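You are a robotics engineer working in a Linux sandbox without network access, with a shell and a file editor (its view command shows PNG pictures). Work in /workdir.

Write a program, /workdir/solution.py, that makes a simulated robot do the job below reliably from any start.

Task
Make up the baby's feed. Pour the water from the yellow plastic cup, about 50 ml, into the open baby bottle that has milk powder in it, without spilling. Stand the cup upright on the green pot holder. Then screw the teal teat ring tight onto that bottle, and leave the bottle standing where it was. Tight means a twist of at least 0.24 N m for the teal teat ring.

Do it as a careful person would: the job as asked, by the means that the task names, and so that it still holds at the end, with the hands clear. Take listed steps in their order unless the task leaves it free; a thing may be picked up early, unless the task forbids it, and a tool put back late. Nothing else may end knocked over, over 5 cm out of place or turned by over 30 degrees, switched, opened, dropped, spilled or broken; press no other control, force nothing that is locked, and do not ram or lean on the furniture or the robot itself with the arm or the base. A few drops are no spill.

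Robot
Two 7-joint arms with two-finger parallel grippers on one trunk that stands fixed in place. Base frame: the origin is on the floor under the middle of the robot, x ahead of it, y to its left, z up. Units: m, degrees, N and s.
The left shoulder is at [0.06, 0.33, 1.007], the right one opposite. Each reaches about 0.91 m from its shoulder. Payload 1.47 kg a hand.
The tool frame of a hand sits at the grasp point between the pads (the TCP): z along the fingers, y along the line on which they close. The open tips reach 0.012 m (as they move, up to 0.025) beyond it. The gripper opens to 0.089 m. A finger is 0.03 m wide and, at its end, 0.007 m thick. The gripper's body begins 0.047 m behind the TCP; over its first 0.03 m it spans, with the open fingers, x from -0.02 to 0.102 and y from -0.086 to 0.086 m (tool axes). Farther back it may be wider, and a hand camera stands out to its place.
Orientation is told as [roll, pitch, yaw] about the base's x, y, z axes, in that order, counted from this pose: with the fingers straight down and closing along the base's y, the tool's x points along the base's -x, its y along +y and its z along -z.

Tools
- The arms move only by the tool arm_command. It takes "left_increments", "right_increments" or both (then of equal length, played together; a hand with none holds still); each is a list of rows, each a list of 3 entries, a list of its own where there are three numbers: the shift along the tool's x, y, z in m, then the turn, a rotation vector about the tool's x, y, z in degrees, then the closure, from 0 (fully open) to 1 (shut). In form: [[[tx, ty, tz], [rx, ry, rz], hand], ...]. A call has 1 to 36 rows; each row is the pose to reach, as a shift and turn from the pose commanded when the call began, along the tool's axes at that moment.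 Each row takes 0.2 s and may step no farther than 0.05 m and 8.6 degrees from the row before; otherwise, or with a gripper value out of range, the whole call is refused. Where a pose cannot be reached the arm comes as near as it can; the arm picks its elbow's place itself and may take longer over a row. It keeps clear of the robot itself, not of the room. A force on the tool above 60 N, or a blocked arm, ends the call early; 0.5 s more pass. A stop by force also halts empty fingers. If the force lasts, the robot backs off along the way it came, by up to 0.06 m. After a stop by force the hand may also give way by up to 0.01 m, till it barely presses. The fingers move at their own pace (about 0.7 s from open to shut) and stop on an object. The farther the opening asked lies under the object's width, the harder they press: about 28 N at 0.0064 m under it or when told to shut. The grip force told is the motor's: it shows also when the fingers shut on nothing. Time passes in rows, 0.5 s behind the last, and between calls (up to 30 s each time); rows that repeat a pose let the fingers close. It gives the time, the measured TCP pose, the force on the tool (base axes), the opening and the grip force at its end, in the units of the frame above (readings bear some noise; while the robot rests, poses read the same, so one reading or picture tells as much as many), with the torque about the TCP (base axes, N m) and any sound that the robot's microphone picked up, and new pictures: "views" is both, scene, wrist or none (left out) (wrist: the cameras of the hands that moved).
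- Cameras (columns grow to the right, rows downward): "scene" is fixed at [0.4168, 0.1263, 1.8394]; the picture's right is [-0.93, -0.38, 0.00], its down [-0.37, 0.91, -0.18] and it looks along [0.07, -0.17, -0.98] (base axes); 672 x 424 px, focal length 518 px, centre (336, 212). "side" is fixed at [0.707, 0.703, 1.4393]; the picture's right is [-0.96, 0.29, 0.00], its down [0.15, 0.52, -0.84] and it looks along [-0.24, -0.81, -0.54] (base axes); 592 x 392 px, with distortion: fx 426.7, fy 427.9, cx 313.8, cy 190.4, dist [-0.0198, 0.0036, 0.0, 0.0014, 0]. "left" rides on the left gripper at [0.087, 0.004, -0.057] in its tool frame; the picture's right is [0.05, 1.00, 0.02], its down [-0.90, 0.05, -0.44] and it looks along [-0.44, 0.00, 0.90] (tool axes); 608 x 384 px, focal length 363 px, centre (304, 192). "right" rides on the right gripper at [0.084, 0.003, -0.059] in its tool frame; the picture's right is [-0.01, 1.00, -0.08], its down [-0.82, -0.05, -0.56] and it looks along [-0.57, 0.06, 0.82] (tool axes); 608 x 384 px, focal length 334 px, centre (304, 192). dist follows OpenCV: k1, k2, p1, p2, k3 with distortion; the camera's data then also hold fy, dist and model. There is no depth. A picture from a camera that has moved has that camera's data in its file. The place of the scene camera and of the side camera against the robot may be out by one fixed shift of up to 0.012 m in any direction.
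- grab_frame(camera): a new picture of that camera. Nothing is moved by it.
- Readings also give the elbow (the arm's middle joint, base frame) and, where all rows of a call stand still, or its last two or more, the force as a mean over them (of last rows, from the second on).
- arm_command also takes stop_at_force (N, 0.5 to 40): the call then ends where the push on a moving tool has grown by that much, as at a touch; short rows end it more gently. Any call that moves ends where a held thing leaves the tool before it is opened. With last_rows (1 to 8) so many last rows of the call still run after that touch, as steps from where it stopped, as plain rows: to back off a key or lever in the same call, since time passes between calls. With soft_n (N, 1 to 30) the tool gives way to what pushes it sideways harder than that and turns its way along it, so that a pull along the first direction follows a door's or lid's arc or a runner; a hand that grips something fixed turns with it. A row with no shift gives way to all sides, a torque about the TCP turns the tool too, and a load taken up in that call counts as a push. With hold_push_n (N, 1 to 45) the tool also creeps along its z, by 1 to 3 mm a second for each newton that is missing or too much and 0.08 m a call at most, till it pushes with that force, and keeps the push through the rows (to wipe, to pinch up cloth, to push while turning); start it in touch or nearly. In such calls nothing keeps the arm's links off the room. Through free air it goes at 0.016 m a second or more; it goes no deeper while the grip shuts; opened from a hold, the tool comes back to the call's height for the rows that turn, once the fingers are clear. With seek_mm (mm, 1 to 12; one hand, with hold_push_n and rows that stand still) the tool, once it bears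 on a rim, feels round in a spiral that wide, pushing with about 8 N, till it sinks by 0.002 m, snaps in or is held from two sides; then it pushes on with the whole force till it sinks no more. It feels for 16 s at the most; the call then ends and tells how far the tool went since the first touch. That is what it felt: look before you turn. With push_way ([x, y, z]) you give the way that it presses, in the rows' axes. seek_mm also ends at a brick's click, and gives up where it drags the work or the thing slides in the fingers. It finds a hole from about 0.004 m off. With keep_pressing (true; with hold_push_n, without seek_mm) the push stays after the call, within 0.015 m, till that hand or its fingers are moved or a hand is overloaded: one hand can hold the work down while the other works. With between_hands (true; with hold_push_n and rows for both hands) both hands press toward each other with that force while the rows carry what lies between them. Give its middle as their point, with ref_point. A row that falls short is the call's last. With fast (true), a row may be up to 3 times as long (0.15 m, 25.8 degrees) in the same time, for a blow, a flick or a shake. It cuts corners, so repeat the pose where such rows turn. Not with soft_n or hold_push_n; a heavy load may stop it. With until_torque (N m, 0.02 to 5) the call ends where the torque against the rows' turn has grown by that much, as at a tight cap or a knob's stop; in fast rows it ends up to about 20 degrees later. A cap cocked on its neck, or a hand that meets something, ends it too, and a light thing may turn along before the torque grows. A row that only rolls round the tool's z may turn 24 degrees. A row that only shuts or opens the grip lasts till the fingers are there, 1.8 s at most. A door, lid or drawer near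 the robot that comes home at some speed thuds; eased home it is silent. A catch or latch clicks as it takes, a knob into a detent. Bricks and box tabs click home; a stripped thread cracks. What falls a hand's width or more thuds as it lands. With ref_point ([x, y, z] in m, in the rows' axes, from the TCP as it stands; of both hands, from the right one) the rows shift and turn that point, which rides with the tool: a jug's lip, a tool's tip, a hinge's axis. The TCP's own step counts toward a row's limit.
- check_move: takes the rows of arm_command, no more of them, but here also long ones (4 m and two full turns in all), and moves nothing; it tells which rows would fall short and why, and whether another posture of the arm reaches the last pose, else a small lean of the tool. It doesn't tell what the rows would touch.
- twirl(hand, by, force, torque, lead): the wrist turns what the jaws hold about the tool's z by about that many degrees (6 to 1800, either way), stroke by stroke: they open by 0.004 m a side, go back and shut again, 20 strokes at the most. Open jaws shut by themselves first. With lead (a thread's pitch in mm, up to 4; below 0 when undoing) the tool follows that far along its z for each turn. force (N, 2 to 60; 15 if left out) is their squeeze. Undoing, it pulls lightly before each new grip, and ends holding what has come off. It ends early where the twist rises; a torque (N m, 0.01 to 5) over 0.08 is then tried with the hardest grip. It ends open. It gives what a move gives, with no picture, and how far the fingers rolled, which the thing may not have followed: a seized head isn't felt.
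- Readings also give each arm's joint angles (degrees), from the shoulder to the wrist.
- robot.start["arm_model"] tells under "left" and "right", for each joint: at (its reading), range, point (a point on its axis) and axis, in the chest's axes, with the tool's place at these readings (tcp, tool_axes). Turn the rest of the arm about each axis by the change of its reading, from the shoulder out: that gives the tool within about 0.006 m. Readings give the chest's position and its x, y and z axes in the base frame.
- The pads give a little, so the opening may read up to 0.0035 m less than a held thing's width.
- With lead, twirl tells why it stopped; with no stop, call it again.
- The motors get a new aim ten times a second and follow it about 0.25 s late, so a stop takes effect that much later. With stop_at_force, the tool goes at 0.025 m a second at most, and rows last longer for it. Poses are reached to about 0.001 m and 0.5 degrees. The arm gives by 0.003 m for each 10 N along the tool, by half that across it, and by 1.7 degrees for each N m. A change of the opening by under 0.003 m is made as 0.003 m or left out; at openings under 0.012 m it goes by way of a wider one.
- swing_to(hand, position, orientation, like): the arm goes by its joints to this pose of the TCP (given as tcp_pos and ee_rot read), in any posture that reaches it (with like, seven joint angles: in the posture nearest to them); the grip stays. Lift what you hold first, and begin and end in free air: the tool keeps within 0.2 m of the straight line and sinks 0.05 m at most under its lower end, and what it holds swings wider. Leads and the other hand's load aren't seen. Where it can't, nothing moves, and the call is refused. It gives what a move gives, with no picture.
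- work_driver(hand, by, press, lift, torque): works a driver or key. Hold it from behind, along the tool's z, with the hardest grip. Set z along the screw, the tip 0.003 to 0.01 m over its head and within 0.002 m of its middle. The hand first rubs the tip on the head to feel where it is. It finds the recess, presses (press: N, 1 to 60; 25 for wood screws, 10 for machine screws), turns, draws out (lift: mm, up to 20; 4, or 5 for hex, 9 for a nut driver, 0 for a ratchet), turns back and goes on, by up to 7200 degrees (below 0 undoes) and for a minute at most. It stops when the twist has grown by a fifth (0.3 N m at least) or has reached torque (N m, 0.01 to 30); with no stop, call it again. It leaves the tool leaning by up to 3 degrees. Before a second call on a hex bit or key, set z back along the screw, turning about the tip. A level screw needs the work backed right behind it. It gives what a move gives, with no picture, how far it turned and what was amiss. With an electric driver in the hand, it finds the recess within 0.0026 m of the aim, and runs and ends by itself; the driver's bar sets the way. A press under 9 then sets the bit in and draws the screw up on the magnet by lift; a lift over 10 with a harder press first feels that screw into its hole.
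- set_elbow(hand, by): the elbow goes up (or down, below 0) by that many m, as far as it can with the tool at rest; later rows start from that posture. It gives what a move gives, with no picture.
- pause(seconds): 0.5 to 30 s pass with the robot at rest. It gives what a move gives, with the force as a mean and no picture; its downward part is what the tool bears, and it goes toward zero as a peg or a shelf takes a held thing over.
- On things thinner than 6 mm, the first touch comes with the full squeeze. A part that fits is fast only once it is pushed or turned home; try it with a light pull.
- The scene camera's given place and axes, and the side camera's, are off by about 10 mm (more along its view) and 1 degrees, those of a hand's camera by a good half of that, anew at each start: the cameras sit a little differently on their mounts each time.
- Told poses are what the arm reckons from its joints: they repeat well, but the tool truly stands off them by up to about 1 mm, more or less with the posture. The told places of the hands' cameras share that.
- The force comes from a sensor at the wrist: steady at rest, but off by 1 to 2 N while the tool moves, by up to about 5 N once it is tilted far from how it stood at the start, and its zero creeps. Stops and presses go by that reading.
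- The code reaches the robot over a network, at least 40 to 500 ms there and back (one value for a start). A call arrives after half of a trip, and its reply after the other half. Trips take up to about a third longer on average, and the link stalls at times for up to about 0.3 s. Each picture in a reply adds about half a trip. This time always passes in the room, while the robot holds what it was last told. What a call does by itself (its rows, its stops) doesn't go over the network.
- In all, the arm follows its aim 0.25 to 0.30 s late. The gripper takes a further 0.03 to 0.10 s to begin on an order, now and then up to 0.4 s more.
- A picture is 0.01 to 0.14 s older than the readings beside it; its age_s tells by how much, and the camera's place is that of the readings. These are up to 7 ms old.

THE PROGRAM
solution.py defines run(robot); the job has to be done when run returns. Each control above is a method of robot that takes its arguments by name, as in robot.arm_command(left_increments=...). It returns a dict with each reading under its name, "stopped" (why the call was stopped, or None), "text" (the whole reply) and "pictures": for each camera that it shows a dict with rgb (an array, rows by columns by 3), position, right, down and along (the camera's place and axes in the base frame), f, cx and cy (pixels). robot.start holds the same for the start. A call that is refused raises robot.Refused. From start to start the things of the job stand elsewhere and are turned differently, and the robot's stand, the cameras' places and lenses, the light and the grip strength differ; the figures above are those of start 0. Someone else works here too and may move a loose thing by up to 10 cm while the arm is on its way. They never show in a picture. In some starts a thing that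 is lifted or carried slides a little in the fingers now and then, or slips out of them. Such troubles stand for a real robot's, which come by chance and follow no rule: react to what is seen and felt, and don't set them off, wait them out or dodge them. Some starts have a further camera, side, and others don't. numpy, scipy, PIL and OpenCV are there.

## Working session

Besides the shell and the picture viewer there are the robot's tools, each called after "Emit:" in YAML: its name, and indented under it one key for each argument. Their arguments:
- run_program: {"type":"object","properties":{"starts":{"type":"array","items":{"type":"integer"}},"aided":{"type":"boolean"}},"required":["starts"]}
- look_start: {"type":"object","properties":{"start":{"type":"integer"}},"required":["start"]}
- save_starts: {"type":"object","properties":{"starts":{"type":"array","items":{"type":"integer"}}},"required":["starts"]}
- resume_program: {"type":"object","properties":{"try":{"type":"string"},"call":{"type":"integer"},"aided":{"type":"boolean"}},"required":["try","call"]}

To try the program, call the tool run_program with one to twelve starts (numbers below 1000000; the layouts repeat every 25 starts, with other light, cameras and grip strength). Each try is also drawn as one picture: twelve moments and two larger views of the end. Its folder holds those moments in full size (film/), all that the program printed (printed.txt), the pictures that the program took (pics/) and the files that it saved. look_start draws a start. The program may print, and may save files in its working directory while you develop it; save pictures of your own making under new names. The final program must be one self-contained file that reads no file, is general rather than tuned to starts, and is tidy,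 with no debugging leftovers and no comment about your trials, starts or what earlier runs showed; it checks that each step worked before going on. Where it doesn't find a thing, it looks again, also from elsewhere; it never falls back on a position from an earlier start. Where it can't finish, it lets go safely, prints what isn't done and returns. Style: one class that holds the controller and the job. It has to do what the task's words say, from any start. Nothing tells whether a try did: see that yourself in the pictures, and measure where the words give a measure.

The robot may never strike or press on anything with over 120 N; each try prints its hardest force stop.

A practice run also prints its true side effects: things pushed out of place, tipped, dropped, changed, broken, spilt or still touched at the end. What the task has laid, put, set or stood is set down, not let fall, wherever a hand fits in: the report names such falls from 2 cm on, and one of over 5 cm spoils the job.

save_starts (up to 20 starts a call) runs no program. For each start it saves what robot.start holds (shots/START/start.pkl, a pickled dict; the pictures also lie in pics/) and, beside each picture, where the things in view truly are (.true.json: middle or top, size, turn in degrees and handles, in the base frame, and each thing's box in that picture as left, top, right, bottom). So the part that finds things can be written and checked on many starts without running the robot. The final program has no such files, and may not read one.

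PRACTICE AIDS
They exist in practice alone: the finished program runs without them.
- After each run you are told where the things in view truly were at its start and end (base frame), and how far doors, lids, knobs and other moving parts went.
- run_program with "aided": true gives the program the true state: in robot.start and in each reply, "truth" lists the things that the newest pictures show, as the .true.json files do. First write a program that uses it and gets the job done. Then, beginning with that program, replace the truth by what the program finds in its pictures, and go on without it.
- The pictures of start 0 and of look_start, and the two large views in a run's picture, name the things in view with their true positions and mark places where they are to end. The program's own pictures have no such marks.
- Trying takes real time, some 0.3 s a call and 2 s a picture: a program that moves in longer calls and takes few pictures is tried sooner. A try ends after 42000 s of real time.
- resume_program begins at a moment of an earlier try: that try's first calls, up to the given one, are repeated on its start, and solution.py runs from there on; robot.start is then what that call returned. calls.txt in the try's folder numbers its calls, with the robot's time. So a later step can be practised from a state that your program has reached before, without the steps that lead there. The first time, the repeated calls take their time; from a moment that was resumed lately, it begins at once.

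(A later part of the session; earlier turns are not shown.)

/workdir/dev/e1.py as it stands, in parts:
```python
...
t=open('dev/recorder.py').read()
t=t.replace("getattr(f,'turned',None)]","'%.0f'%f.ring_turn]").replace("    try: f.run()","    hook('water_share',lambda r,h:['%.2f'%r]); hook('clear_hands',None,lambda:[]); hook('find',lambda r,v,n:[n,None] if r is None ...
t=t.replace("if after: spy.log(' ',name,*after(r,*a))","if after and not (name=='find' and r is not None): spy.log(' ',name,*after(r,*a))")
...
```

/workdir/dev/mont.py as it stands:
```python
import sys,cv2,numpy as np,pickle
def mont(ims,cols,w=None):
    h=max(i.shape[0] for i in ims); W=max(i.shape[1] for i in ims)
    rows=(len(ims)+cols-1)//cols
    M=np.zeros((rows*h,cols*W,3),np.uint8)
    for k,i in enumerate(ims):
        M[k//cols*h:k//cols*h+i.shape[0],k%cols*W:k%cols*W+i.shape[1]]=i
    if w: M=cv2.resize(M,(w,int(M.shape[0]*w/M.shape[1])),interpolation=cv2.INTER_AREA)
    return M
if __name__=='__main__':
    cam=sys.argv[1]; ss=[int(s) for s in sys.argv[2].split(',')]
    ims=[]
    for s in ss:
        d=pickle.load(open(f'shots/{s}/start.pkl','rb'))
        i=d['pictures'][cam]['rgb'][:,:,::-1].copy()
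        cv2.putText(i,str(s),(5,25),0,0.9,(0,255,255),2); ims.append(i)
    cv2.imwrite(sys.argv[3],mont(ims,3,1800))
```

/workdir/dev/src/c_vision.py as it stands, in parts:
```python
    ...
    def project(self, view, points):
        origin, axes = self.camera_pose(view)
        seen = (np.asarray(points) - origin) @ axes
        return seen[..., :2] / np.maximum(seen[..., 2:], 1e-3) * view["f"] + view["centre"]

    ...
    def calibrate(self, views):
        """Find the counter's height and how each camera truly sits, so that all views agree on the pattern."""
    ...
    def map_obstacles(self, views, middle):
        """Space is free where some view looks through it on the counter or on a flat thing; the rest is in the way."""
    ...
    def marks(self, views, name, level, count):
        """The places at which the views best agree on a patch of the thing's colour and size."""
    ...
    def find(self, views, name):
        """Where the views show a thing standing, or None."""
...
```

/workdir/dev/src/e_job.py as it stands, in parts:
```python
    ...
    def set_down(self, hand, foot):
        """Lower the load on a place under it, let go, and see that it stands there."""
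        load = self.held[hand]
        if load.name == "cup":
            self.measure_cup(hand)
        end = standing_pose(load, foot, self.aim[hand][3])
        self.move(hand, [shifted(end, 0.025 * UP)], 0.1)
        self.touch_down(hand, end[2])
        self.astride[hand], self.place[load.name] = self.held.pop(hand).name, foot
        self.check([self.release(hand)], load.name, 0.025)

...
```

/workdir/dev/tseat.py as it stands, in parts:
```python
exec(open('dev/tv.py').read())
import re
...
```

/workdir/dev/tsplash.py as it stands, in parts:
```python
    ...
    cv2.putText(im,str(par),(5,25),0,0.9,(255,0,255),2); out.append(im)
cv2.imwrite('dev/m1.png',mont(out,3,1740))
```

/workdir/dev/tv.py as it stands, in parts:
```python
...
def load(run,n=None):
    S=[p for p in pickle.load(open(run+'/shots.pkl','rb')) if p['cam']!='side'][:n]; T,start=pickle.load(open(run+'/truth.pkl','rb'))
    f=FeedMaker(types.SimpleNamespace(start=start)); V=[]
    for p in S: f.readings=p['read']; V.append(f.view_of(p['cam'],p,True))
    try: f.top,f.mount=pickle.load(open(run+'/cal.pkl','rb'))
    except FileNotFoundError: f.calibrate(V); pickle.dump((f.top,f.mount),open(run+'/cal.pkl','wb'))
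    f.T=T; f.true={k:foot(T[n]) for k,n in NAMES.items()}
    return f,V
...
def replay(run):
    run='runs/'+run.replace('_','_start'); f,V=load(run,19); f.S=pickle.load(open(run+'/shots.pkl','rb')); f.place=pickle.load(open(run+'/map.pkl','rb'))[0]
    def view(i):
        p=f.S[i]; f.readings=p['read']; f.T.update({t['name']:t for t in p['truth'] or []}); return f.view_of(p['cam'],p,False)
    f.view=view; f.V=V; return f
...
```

Emit:
run_program:
  starts: [1016,1018,1019,1021,1022,1023,1013,1017,1049,1031,1026,1040]
  aided: true

```text
start 1016: the program ran to its end; ended at 394 s after 185 calls; force stops 0; side effects: none; picture: runs/026_start1016/film.png
truly, at the start (base frame, m): plastic cup middle [0.474, 0.034, 0.892], turned 5.0 degrees; baby bottle middle [0.536, -0.178, 0.888], turned 60.0 degrees; pot holder middle [0.517, 0.228, 0.848], turned -88.0 degrees
truly, at the end (base frame, m): plastic cup middle [0.508, 0.221, 0.902], turned 10.0 degrees; baby bottle middle [0.536, -0.178, 0.888], turned 59.0 degrees; pot holder middle [0.517, 0.228, 0.848], turned -88.0 degrees
truly, parts that move: kettle lid turns from 0 (shut) to 80 (open) degrees: -0 at the start, -0 to -0 on the way, -0 at the end; kettle switch turns from 0 (shut) to 12 (open) degrees: 0 at the start, 0 to 0 on the way, 0 at the end
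The feed is made up.

start 1018: the program ran to its end; ended at 449 s after 217 calls; force stops 0; side effects: none; picture: runs/026_start1018/film.png
truly, at the start (base frame, m): plastic cup middle [0.487, -0.319, 0.892], turned 70.0 degrees; baby bottle middle [0.711, -0.562, 0.888], turned 79.0 degrees; pot holder middle [0.608, -0.127, 0.847], turned -109.0 degrees; kettle lid middle [0.384, -0.689, 1.026], turned to -0.0 degrees (shut 0.0, open 80.0); kettle switch middle [0.277, -0.694, 1.03], turned to 0.0 degrees (shut 0.0, open 12.0); teal teat ring middle [0.321, -0.524, 0.869], turned -141.0 degrees; jar lid middle [0.478, -0.46, 0.849], turned -174.0 degrees; milk powder jar middle [0.587, -0.377, 0.889], turned 180.0 degrees; measuring scoop middle [0.584, -0.398, 0.882], turned 89.0 degrees; electric kettle middle [0.357, -0.69, 0.938], turned -177.0 degrees
truly, at the end (base frame, m): plastic cup middle [0.611, -0.122, 0.902], turned 59.0 degrees; baby bottle middle [0.712, -0.562, 0.888], turned 64.0 degrees; pot holder middle [0.608, -0.127, 0.847], turned -109.0 degrees; kettle switch middle [0.277, -0.694, 1.03], turned to 0.0 degrees (shut 0.0, open 12.0); kettle lid middle [0.384, -0.689, 1.026], turned to -0.0 degrees (shut 0.0, open 80.0); electric kettle middle [0.357, -0.69, 0.938], turned -177.0 degrees
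truly, parts that move: kettle lid turns from 0 (shut) to 80 (open) degrees: -0 at the start, -0 to -0 on the way, -0 at the end; kettle switch turns from 0 (shut) to 12 (open) degrees: 0 at the start, 0 to 0 on the way, 0 at the end; right socket switch turns from -7 (shut) to 7 (open) degrees: -7 at the start, -7 to -7 on the way, -7 at the end; left socket switch turns from -7 (shut) to 7 (open) degrees: -7 at the start, -7 to -7 on the way, -7 at the end
The feed is made up.

start 1019: the program did not end by itself; ended at 60 s after 41 calls; force stops 0; side effects: none; picture: runs/026_start1019/film.png
truly, at the start (base frame, m): plastic cup middle [0.442, -0.063, 0.904], turned -138.0 degrees; baby bottle middle [0.784, -0.174, 0.9], turned 163.0 degrees; pot holder middle [0.457, 0.183, 0.86], turned -172.0 degrees; teal teat ring middle [0.477, -0.242, 0.881], turned -120.0 degrees; kettle lid middle [0.674, -0.387, 1.039], turned to -0.0 degrees (shut 0.0, open 80.0)
truly, at the end (base frame, m): plastic cup middle [0.442, -0.063, 0.904], turned -138.0 degrees; baby bottle middle [0.784, -0.174, 0.9], turned 163.0 degrees; pot holder middle [0.457, 0.183, 0.86], turned -172.0 degrees
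truly, parts that move: kettle lid turns from 0 (shut) to 80 (open) degrees: -0 at the start, -0 to -0 on the way, -0 at the end; kettle switch turns from 0 (shut) to 12 (open) degrees: 0 at the start, 0 to 0 on the way, 0 at the end

start 1021: the program ran to its end; ended at 366 s after 181 calls; force stops 0; side effects: none; picture: runs/026_start1021/film.png
truly, at the start (base frame, m): plastic cup middle [0.566, -0.104, 0.902], turned 159.0 degrees; baby bottle middle [0.497, -0.286, 0.898], turned -173.0 degrees; pot holder middle [0.722, 0.218, 0.858], turned -1.0 degrees; jar lid middle [0.674, -0.144, 0.859], turned -138.0 degrees
truly, at the end (base frame, m): plastic cup middle [0.717, 0.205, 0.912], turned 144.0 degrees; baby bottle middle [0.497, -0.285, 0.898], turned -173.0 degrees; pot holder middle [0.723, 0.219, 0.858], turned -1.0 degrees
truly, parts that move: kettle lid turns from 0 (shut) to 80 (open) degrees: -0 at the start, -0 to -0 on the way, -0 at the end; kettle switch turns from 0 (shut) to 12 (open) degrees: 0 at the start, 0 to 0 on the way, 0 at the end
The feed is made up.

start 1022: the program ran to its end; ended at 440 s after 216 calls; force stops 0; side effects: none; picture: runs/026_start1022/film.png
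truly, at the start (base frame, m): plastic cup middle [0.475, -0.078, 0.895], turned 2.0 degrees; baby bottle middle [0.693, -0.249, 0.891], turned 159.0 degrees; pot holder middle [0.439, 0.144, 0.85], turned -118.0 degrees; kettle switch middle [0.591, -0.486, 1.033], turned to 0.0 degrees (shut 0.0, open 12.0); teal teat ring middle [0.508, -0.176, 0.872], turned -108.0 degrees; kettle lid middle [0.696, -0.47, 1.029], turned to -0.0 degrees (shut 0.0, open 80.0); electric kettle middle [0.669, -0.474, 0.941], turned -171.0 degrees
truly, at the end (base frame, m): plastic cup middle [0.438, 0.144, 0.905], turned 67.0 degrees; baby bottle middle [0.693, -0.248, 0.891], turned 160.0 degrees; pot holder middle [0.439, 0.145, 0.85], turned -118.0 degrees; kettle switch middle [0.591, -0.486, 1.033], turned to 0.0 degrees (shut 0.0, open 12.0)
truly, parts that move: kettle switch turns from 0 (shut) to 12 (open) degrees: 0 at the start, 0 to 0 on the way, 0 at the end; kettle lid turns from 0 (shut) to 80 (open) degrees: -0 at the start, -0 to -0 on the way, -0 at the end; ceiling light switch turns from -7 (shut) to 7 (open) degrees: 7 at the start, 7 to 7 on the way, 7 at the end; sink light switch turns from -7 (shut) to 7 (open) degrees: -7 at the start, -7 to -7 on the way, -7 at the end; left socket switch turns from -7 (shut) to 7 (open) degrees: -7 at the start, -7 to -7 on the way, -7 at the end; right socket switch turns from -7 (shut) to 7 (open) degrees: -7 at the start, -7 to -7 on the way, -7 at the end
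The feed is made up.

start 1023: the program ran to its end; ended at 354 s after 180 calls; force stops 0; side effects: none; picture: runs/026_start1023/film.png
truly, at the start (base frame, m): plastic cup middle [0.436, -0.04, 0.91], turned -99.0 degrees; baby bottle middle [0.484, -0.186, 0.906], turned 84.0 degrees; pot holder middle [0.54, 0.164, 0.865], turned 6.0 degrees; jar lid middle [0.627, -0.096, 0.866], turned -74.0 degrees
truly, at the end (base frame, m): plastic cup middle [0.537, 0.152, 0.92], turned -104.0 degrees; baby bottle middle [0.484, -0.186, 0.906], turned 84.0 degrees; pot holder middle [0.541, 0.164, 0.865], turned 6.0 degrees
truly, parts that move: kettle switch turns from 0 (shut) to 12 (open) degrees: 0 at the start, 0 to 0 on the way, 0 at the end; kettle lid turns from 0 (shut) to 80 (open) degrees: -0 at the start, -0 to -0 on the way, -0 at the end
The feed is made up.

start 1013: the program ran to its end; ended at 343 s after 191 calls; force stops 0; side effects: none; picture: runs/026_start1013/film.png
truly, at the start (base frame, m): plastic cup middle [0.446, -0.17, 0.904], turned -58.0 degrees; baby bottle middle [0.491, -0.05, 0.9], turned -7.0 degrees; pot holder middle [0.428, 0.235, 0.86], turned -105.0 degrees; teal teat ring middle [0.555, -0.26, 0.881], turned -120.0 degrees; jar lid middle [0.604, -0.099, 0.861], turned -114.0 degrees; kettle switch middle [0.705, -0.392, 1.042], turned to 0.0 degrees (shut 0.0, open 12.0)
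truly, at the end (base frame, m): plastic cup middle [0.427, 0.227, 0.914], turned -6.0 degrees; baby bottle middle [0.491, -0.05, 0.9], turned -7.0 degrees; pot holder middle [0.429, 0.235, 0.86], turned -105.0 degrees
truly, parts that move: kettle switch turns from 0 (shut) to 12 (open) degrees: 0 at the start, 0 to 0 on the way, 0 at the end; right socket switch turns from -7 (shut) to 7 (open) degrees: -7 at the start, -7 to -7 on the way, -7 at the end; left socket switch turns from -7 (shut) to 7 (open) degrees: -7 at the start, -7 to -7 on the way, -7 at the end; kettle lid turns from 0 (shut) to 80 (open) degrees: -0 at the start, -0 to -0 on the way, -0 at the end
Trouble: the ring slipped out of the right hand
Trouble: not seen standing: ring
Trouble: not seen standing: ring
Not done: screwing the ring tight

start 1017: the program ran to its end; ended at 431 s after 215 calls; force stops 0; side effects: none; picture: runs/026_start1017/film.png
truly, at the start (base frame, m): plastic cup middle [0.51, 0.127, 0.896], turned -128.0 degrees; baby bottle middle [0.914, -0.152, 0.892], turned -130.0 degrees; pot holder middle [0.727, 0.338, 0.851], turned 96.0 degrees; teal teat ring middle [0.651, -0.166, 0.873], turned -130.0 degrees
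truly, at the end (base frame, m): plastic cup middle [0.731, 0.331, 0.906], turned 166.0 degrees; baby bottle middle [0.915, -0.152, 0.892], turned -145.0 degrees; pot holder middle [0.727, 0.338, 0.851], turned 96.0 degrees
truly, parts that move: sink light switch turns from -7 (shut) to 7 (open) degrees: -7 at the start, -7 to -7 on the way, -7 at the end; ceiling light switch turns from -7 (shut) to 7 (open) degrees: 7 at the start, 7 to 7 on the way, 7 at the end; left socket switch turns from -7 (shut) to 7 (open) degrees: -7 at the start, -7 to -7 on the way, -7 at the end; right socket switch turns from -7 (shut) to 7 (open) degrees: -7 at the start, -7 to -7 on the way, -7 at the end; kettle switch turns from 0 (shut) to 12 (open) degrees: 0 at the start, 0 to 0 on the way, 0 at the end; kettle lid turns from 0 (shut) to 80 (open) degrees: -0 at the start, -0 to -0 on the way, -0 at the end
The feed is made up.

start 1049: the program ran to its end; ended at 410 s after 216 calls; force stops 0; side effects: none; picture: runs/026_start1049/film.png
truly, at the start (base frame, m): plastic cup middle [0.429, 0.319, 0.904], turned -98.0 degrees; baby bottle middle [0.716, 0.464, 0.9], turned -31.0 degrees; pot holder middle [0.354, 0.531, 0.86], turned 127.0 degrees; teal teat ring middle [0.576, 0.177, 0.881], turned -22.0 degrees
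truly, at the end (base frame, m): plastic cup middle [0.358, 0.531, 0.914], turned -73.0 degrees; baby bottle middle [0.716, 0.463, 0.9], turned -33.0 degrees; pot holder middle [0.354, 0.531, 0.86], turned 127.0 degrees
truly, parts that move: right socket switch turns from -7 (shut) to 7 (open) degrees: -7 at the start, -7 to -7 on the way, -7 at the end; left socket switch turns from -7 (shut) to 7 (open) degrees: -7 at the start, -7 to -7 on the way, -7 at the end; kettle lid turns from 0 (shut) to 80 (open) degrees: -0 at the start, -0 to -0 on the way, -0 at the end; kettle switch turns from 0 (shut) to 12 (open) degrees: 0 at the start, 0 to 0 on the way, 0 at the end
The feed is made up.

start 1031: the program ran to its end; ended at 470 s after 216 calls; force stops 0; side effects: none; picture: runs/026_start1031/film.png
truly, at the start (base frame, m): plastic cup middle [0.458, 0.343, 0.903], turned -131.0 degrees; baby bottle middle [0.716, 0.515, 0.899], turned 93.0 degrees; pot holder middle [0.276, 0.535, 0.858], turned 18.0 degrees; milk powder jar middle [0.537, 0.466, 0.9], turned -97.0 degrees; measuring scoop middle [0.557, 0.46, 0.893], turned 172.0 degrees
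truly, at the end (base frame, m): plastic cup middle [0.278, 0.534, 0.913], turned -60.0 degrees; baby bottle middle [0.716, 0.516, 0.899], turned 94.0 degrees; pot holder middle [0.276, 0.536, 0.858], turned 18.0 degrees
truly, parts that move: ceiling light switch turns from -7 (shut) to 7 (open) degrees: 7 at the start, 7 to 7 on the way, 7 at the end; sink light switch turns from -7 (shut) to 7 (open) degrees: -7 at the start, -7 to -7 on the way, -7 at the end; right socket switch turns from -7 (shut) to 7 (open) degrees: -7 at the start, -7 to -7 on the way, -7 at the end; left socket switch turns from -7 (shut) to 7 (open) degrees: -7 at the start, -7 to -7 on the way, -7 at the end; kettle lid turns from 0 (shut) to 80 (open) degrees: -0 at the start, -0 to -0 on the way, -0 at the end; kettle switch turns from 0 (shut) to 12 (open) degrees: 0 at the start, 0 to 0 on the way, 0 at the end
The feed is made up.

start 1026: the program ran to its end; ended at 434 s after 218 calls; force stops 0; side effects: none; picture: runs/026_start1026/film.png
truly, at the start (base frame, m): plastic cup middle [0.415, 0.072, 0.896], turned -10.0 degrees; baby bottle middle [0.609, -0.259, 0.892], turned -86.0 degrees; pot holder middle [0.67, 0.179, 0.852], turned -155.0 degrees; kettle switch middle [0.581, -0.389, 1.035], turned to 0.0 degrees (shut 0.0, open 12.0); jar lid middle [0.607, -0.084, 0.853], turned -142.0 degrees
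truly, at the end (base frame, m): plastic cup middle [0.672, 0.176, 0.907], turned 27.0 degrees; baby bottle middle [0.61, -0.26, 0.892], turned -88.0 degrees; pot holder middle [0.67, 0.179, 0.852], turned -155.0 degrees; kettle switch middle [0.581, -0.389, 1.035], turned to 0.0 degrees (shut 0.0, open 12.0)
truly, parts that move: kettle switch turns from 0 (shut) to 12 (open) degrees: 0 at the start, 0 to 0 on the way, 0 at the end; ceiling light switch turns from -7 (shut) to 7 (open) degrees: 7 at the start, 7 to 7 on the way, 7 at the end; sink light switch turns from -7 (shut) to 7 (open) degrees: -7 at the start, -7 to -7 on the way, -7 at the end; left socket switch turns from -7 (shut) to 7 (open) degrees: -7 at the start, -7 to -7 on the way, -7 at the end; right socket switch turns from -7 (shut) to 7 (open) degrees: -7 at the start, -7 to -7 on the way, -7 at the end; kettle lid turns from 0 (shut) to 80 (open) degrees: -0 at the start, -0 to -0 on the way, -0 at the end
The feed is made up.

start 1040: the program ran to its end; ended at 490 s after 219 calls; force stops 0; side effects: none; picture: runs/026_start1040/film.png
truly, at the start (base frame, m): plastic cup middle [0.575, -0.001, 0.901], turned -121.0 degrees; baby bottle middle [0.821, 0.093, 0.897], turned 50.0 degrees; pot holder middle [0.496, 0.326, 0.856], turned 121.0 degrees
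truly, at the end (base frame, m): plastic cup middle [0.493, 0.327, 0.91], turned -111.0 degrees; baby bottle middle [0.821, 0.095, 0.897], turned 43.0 degrees; pot holder middle [0.496, 0.326, 0.856], turned 121.0 degrees
truly, parts that move: ceiling light switch turns from -7 (shut) to 7 (open) degrees: 7 at the start, 7 to 7 on the way, 7 at the end; sink light switch turns from -7 (shut) to 7 (open) degrees: -7 at the start, -7 to -7 on the way, -7 at the end; left socket switch turns from -7 (shut) to 7 (open) degrees: -7 at the start, -7 to -7 on the way, -7 at the end; right socket switch turns from -7 (shut) to 7 (open) degrees: -7 at the start, -7 to -7 on the way, -7 at the end; kettle switch turns from 0 (shut) to 12 (open) degrees: 0 at the start, 0 to 0 on the way, 0 at the end; kettle lid turns from 0 (shut) to 80 (open) degrees: -0 at the start, -0 to -0 on the way, -0 at the end
The feed is made up.
```

```bash
cd /workdir; free -m; ls -la runs/026_start1019 | head -20; cat runs/026_start1019/printed.txt runs/026_start1019/log.txt; tail -2 runs/026_start1019/calls.txt; cat /sys/fs/cgroup/memory.max /sys/fs/cgroup/memory.peak /sys/fs/cgroup/memory.events 2>/dev/null; dmesg 2>/dev/null | tail -5; echo; cut -c1-200 runs/026_start1013/log.txt | tail -16; sed -n '/grasp call.*ring/,/clear_hands/p' runs/026_start1013/raw.txt | cut -c1-260
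```

```text
               total        used        free      shared  buff/cache   available
Mem:            3984         286        3792          13          59        3698
Swap:              0           0           0
total 1688
drwxr-xr-x  4 agent agent    4096 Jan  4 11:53 .
drwxr-xr-x 73 agent agent    4096 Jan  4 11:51 ..
-rw-r--r--  1 agent agent     803 Jan  1  1970 calls.txt
drwxr-xr-x  2 agent agent    4096 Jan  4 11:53 film
-rw-r--r--  1 agent agent 1620789 Jan  1  1970 film.png
-rw-r--r--  1 agent agent       0 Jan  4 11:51 log.txt
drwxr-xr-x  2 agent agent    4096 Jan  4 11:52 pics
-rw-r--r--  1 agent agent       0 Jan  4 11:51 printed.txt
-rw-r--r--  1 agent agent    3068 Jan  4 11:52 raw.txt
-rw-r--r--  1 agent agent   79977 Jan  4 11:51 solution.py
40 55.5 s grab_frame
41 59.7 s swing_to

165 grasp call 85 pic 31 bottle left 1.3 [18.6  0.   8. ] [ 71  30  -7 114 -87  77 143]
176   refit bottle pic 31 [1.5 0.3] err [1.2 0.5] q0.81
181   grasp w51.5
181   refit bottle pic 32 [0. 0.] err [1.2 0.5] q0.79
181 grasp call 93 pic 33 ring right 1.1 [ 8.  0. 90.] [  7  11   0 118   0  50   0]
186   refit ring pic 33 [-0.2  0.9] err [-1.1 -0.1] q1.00
192   grasp w45.3
194 EXTRA {'heard': 'thud'}
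194 clear_hands call 100 pic 34
264   find ring None
264   map_obstacles top 0.8539 0.854 mat [430 229] [ 1.3 -5.4] cup [427 227] [0.3 0.4] bottle [490 -50] [-0.3 -0.2] jar [705  -4] [-8.  2.]
264 clear_hands call 150 pic 55
330   find ring None
330   map_obstacles top 0.8541 0.854 mat [429 229] [ 0.6 -5.3] cup [427 226] [ 0.1 -0.1] bottle [490 -50] [-0.5 -0.3] jar [705  -4] [-8.  2.]
330 clear_hands call 190 pic 74
343 end real 2125
# grasp call 93 pic 33 ring right 1.1 [ 8.  0. 90.] [  7  11   0 118   0  50   0]
94 183.3 swing r [0.5537, -0.2594, 1.0832] [0.2, 0.1, -171.8] [0.1, 0.4, -0.1] [-0.05, 0.03, 0.0] 0.0887 0.1 [ 0  4  8 93  0 82  0] 
95 184.4 arm_c r [0.5539, -0.2613, 1.0841] [0.1, 0.1, -171.8] [0.1, 0.3, 0.1] [-0.03, 0.01, 0.0] 0.0701 0.1 [ 0  4  8 93  0 82  0] 
96 186.4 arm_c r [0.554, -0.2609, 0.9461] [0.1, 0.1, -171.8] [0.1, 0.3, 0.2] [-0.04, 0.02, 0.0] 0.0701 0.1 [  0   6   8 112  -1  60   0] 
#   refit ring pic 33 [-0.2  0.9] err [-1.1 -0.1] q1.00
98 190.3 arm_c r [0.5538, -0.2601, 0.8766] [0.1, 0.1, -171.8] [0.3, 0.2, 0.2] [-0.03, 0.05, 0.0] 0.0701 0.1 [  0  11   8 118  -2  50   1] 
99 191.5 arm_c r [0.5541, -0.2601, 0.8776] [0.1, 0.1, -171.8] [-0.3, 1.1, 1.9] [0.03, 0.03, 0.0] 0.0453 27.6 [  0  11   8 118  -2  50   1] 
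#   grasp w45.3
100 194.4 arm_c r [0.5397, -0.18, 0.9963] [0.2, 0.0, -168.0] [0.1, 0.2, 0.1] [-0.02, 0.02, 0.0] 0.0288 0.1 [  5   5  12 105  -1  69   6] stopped in row 12 (right hand): the held thing left the tool; the commanded pose is now the measured one
# EXTRA {'heard': 'thud'}
# clear_hands call 100 pic 34
```

View /workdir/runs/026_start1013/film.png

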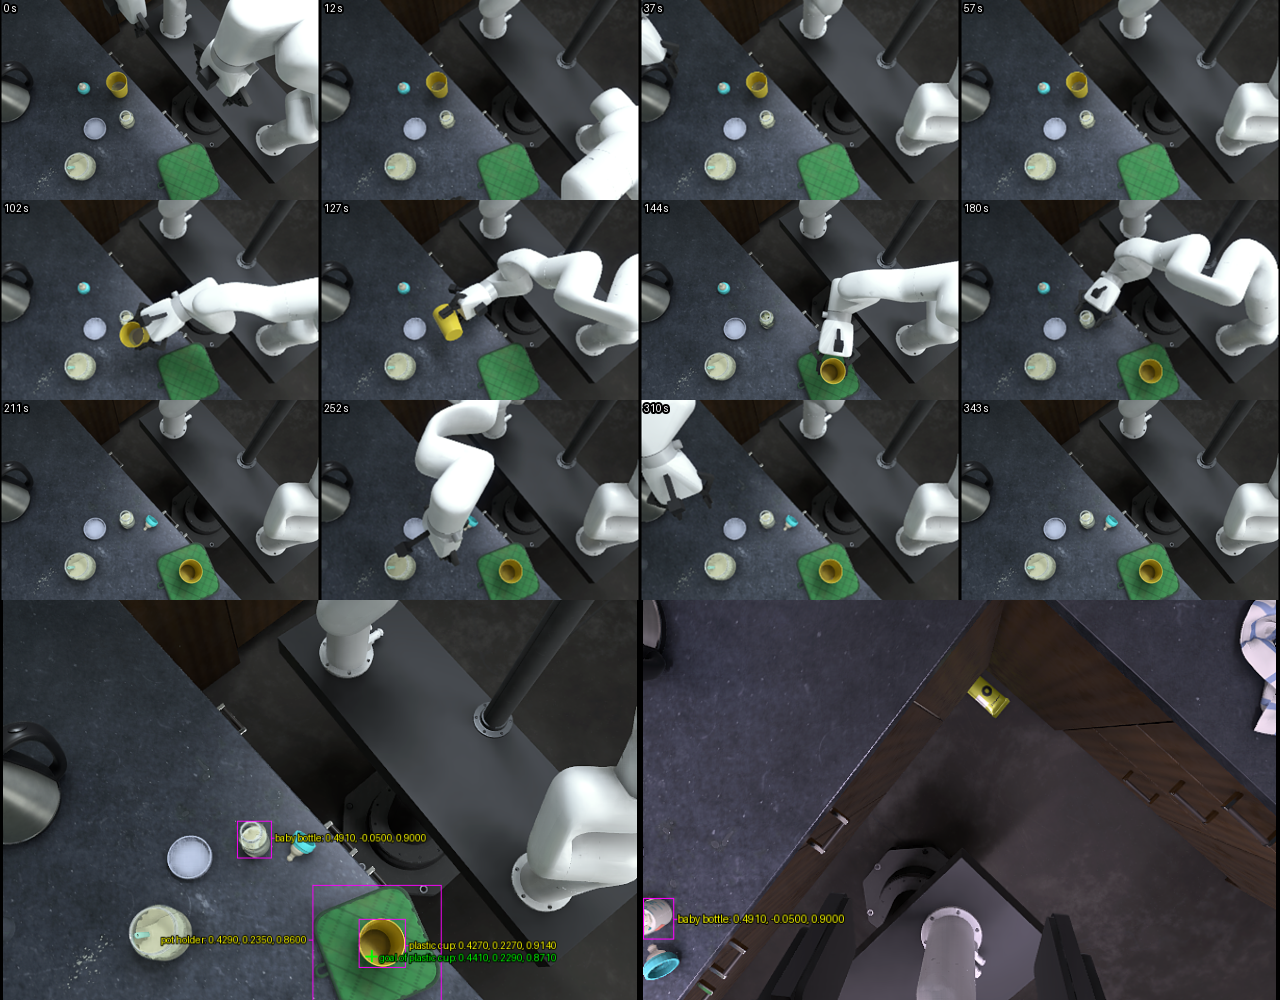

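```bash
cd /workdir
cat > dev/t1.py <<'E'
exec(open('dev/tv.py').read())
import resource
m=lambda t:print(t,resource.getrusage(0).ru_maxrss//1024,'MB %.0fs'%time.process_time())
m('libs'); f,V=load('runs/026_start1016',19); m('views'); f.calibrate(V); m('cal')
for n in('mat','cup','bottle','jar','ring'): f.place[n]=f.find(V,n)
m('find'); f.map_obstacles(V,f.place['cup']); m('map')
f=replay('026_1013'); V=[f.view(i) for i in range(36,55)]
for lv in(0,.015):
    for p in f.marks(V,'ring',f.top+lv,3): print(lv,p*1e3,f.score)
p=np.array([.435,-.008,f.top+.02]); ims=[]
for v in V:
    u=f.project(v,p); s=v['f']*.06/np.linalg.norm(v['origin']-p)
    if 0<u[0]<608 and 0<u[1]<384: ims.append(cv2.resize(cv2.getRectSubPix(np.clip(v['rgb'][...,::-1],0,255).astype(np.uint8),(int(2*s),)*2,tuple(map(float,u))),(240,240)))
cv2.imwrite('dev/m1.png',mont(ims,6,1440))
E
python dev/t1.py; for s in 1016 1018 1021 1022 1023 1017 1049 1031 1026 1040; do echo $s $(grep -E "touch_down|screw \[|water_share|EXTRA|REFUSED|SWING|grasp call" runs/026_start$s/log.txt | sed -E 's/^[0-9]+ +//; s/grasp call [0-9]+ pic [0-9]+ (.)[a-z]+ (.)[a-z]+ ([0-9.]+).*/\1\2\3/; s/touch_down /t/; s/water_share /w/; s/EXTRA \{.the [a-z]+ tool went since the first touch.:/seek/'); done
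```

```text
libs 96 MB 1s
views 270 MB 1s
cal 434 MB 7s
find 434 MB 10s
map 521 MB 14s
0 [420.    5.  854.1] 0.6306374
0.015 [420.    5.  869.1] 0.6975497
1016 cr0.9 w0.23 w0.00 t2.2 bl1.6 rr1.0 t-7.7 screw [0.0, 0.02, 0.44] 794
1018 br0.8 t0.9 cr1.5 w0.29 w0.01 t-1.2 bl1.7 rr1.0 t-8.2 screw [-0.03, 0.02, 0.43] 791 br1.2 t1.0
1021 cl1.1 w0.25 w0.00 t-0.7 bl1.4 rr1.1 t-8.0 screw [-0.03, -0.01, 0.43] 790
1022 br0.9 t0.4 cr1.5 w0.30 w0.00 t-1.0 bl1.4 rr1.1 t-1.5 seek [-0.001, 0.0017, -0.0068]} screw [0.09, -0.1, 0.44] 792 br0.3 t0.1
1023 cl0.9 w0.33 w0.01 t-0.8 bl1.4 rr1.1 t-7.5 screw [-0.07, 0.08, 0.43] 800
1017 br1.2 t-0.5 cl1.0 w0.23 w0.03 t-0.6 bl1.3 rr1.0 t-6.9 screw [-0.02, 0.07, 0.45] 796 br3.0 t0.8
1049 bl1.6 t0.5 cl1.7 w0.27 w0.02 t-1.3 br1.5 rl1.1 t-8.7 screw [-0.09, 0.02, 0.42] 794 bl3.4 t12.4
1031 bl0.7 t0.0 cl1.4 w0.19 w0.00 t-0.8 br1.3 rl1.1 t-7.4 screw [0.03, 0.0, 0.55] 796 bl0.5 t0.4
1026 bl0.7 t0.1 cl1.0 SWING OFF right [ 12.4 -86. -0. 159.7 -0. 64.3 0. ] [73.1, -57.2, -10.3, 139.4, 136.6, -72.9, -122.8] w0.29 w0.05 t-0.7 bl1.5 rr1.1 t-7.7 screw [-0.05, 0.04, 0.43] 792 br0.3 t-0.2
1040 bl2.0 t0.1 cl1.1 w0.21 w0.03 t2.7 bl1.4 rr1.7 t-2.0 seek [-0.0006, -0.0024, -0.0067]} screw [0.03, 0.01, 0.53] 795 bl1.8 t3.0
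```

View /workdir/dev/m1.png

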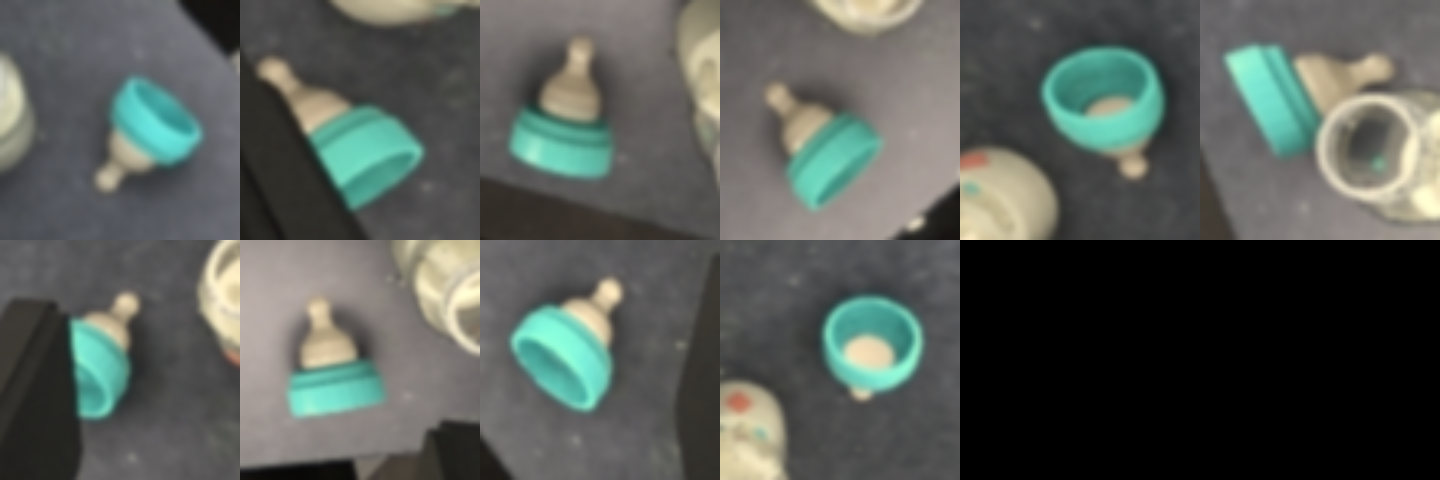

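```bash
cd /workdir && tail -14 runs/026_start1049/raw.txt | cut -c1-190; echo; grep -B3 -A7 "SWING OFF" runs/026_start1026/raw.txt | cut -c1-190
```

```text
206 391.5 arm_c l [0.4767, 0.2085, 0.9231] [0.1, 35.0, -165.9] [0.1, -0.1, 0.6] [-0.04, 0.05, -0.04] 0.0804 0.0 [-31 -29  56 155   6  13  35] 
207 392.7 arm_c l [0.4767, 0.2088, 0.9232] [0.1, 35.0, -165.9] [-0.6, 0.2, 0.7] [-0.06, -0.03, -0.07] 0.0499 27.4 [-31 -29  56 155   6  13  35] 
#   grasp w49.9
208 398.1 arm_c l [0.714, 0.4632, 0.998] [-0.1, 34.9, -168.4] [0.4, 0.4, -0.4] [-0.08, 0.08, -0.07] 0.0499 28.1 [-51  22  43 104 -31  26  21] 
209 399.6 arm_c l [0.714, 0.4625, 0.9482] [-0.1, 34.9, -168.4] [0.1, 0.0, -0.1] [-0.06, 0.07, -0.06] 0.0499 28.0 [-47  25  37 107 -37  20  26] 
210 402.2 arm_c l [0.7136, 0.4627, 0.9356] [-0.1, 34.9, -168.4] [0.0, 0.0, 0.5] [-0.05, 0.05, -0.05] 0.0499 28.0 [-45  26  35 107 -38  18  27] stopped in row 10 (left hand): the force on the
211 403.4 arm_c l [0.7136, 0.4627, 0.9356] [-0.1, 34.9, -168.4] [-0.2, -0.4, 0.5] [0.0, 0.05, -0.02] 0.0499 27.7 [-45  26  35 107 -38  18  27] stopped in row 3 (left hand): the force on the 
#   touch_down 12.4
212 404.4 arm_c l [0.7136, 0.4627, 0.9355] [-0.1, 34.9, -168.4] [-0.4, -0.2, 0.4] [-0.03, 0.0, -0.05] 0.0804 0.1 [-45  26  35 107 -38  18  27] 
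213 406.4 arm_c l [0.6742, 0.4547, 0.9927] [-0.1, 34.9, -168.4] [-0.2, 0.2, 1.0] [-0.08, 0.06, -0.08] 0.0804 0.0 [-56  13  46 115 -24  21  17] 
215 407.9 arm_c l [0.6743, 0.4548, 1.0852] [-0.1, 34.8, -168.4] [0.3, -0.1, 0.9] [-0.06, 0.11, -0.05] 0.0804 0.1 [-61   7  51 106 -10  34   7] 
#   refit bottle pic 42 [-0.5 -0.9] err [ 0.  -0.2] q1.00
216 410.2 swing l [0.2686, 0.5785, 1.2755] [-0.2, 16.0, -130.2] [-0.3, 0.8, 0.6] [-0.15, -0.02, -0.06] 0.0804 0.1 [-49 -30   0  97   0  97   0] 
# end real 1282

#   grasp w68.9
65 137.8 arm_c l [0.3389, -0.1983, 0.945] [-0.2, 64.0, 61.5] [-0.3, -0.3, -2.0] [-0.17, 0.01, 0.07] 0.0689 28.0 [  25   20   22  112   74   54 -124] 
67 142.9 swing r [0.2941, -0.2782, 1.1179] [0.2, 42.1, -167.6] [-0.1, -0.1, 0.1] [0.0, 0.02, 0.01] 0.0888 0.0 [  73  -57  -10  139  136  -72 -122] 
# SWING OFF right [ 12.4 -86.   -0.  159.7  -0.   64.3   0. ] [73.1, -57.2, -10.3, 139.4, 136.6, -72.9, -122.8]
68 144.9 swing r [0.3907, -0.2711, 1.3181] [-106.5, 70.0, 96.4] [-0.1, -0.2, 0.1] [0.0, 0.03, 0.0] 0.0888 0.2 [ 50 -66  -6 145  93 -25 -83] 
69 146.7 swing r [0.3184, -0.1866, 1.3374] [-100.3, 83.5, 124.6] [0.0, 0.2, -0.1] [0.02, 0.0, 0.0] 0.0888 0.1 [ 33 -76  -3 153  45  18 -40] 
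70 149.2 swing r [0.2948, -0.2779, 1.1178] [-0.3, 41.9, -167.7] [0.1, 0.3, 0.0] [-0.03, 0.03, -0.03] 0.0888 0.0 [ 12 -85   0 159   0  64   0] 
#   refit bottle pic 23 [-0.5  0.7] err [0.2 0.3] q0.70
72 151.8 swing r [0.2693, -0.5793, 1.2761] [-0.2, 15.9, 130.1] [0.5, -0.1, 0.0] [0.0, 0.08, -0.02] 0.0888 0.0 [-49 -29   0  96   0  97   0] 
# empty_cup call 72 pic 24 [-118.1   -1.     4. ]
#   update_load cup [-48.6   0.2  33.6] dip26.5 q1.0 w68.9 err [ 0.3 -0.3  0.4] tilt 0.5/0
```

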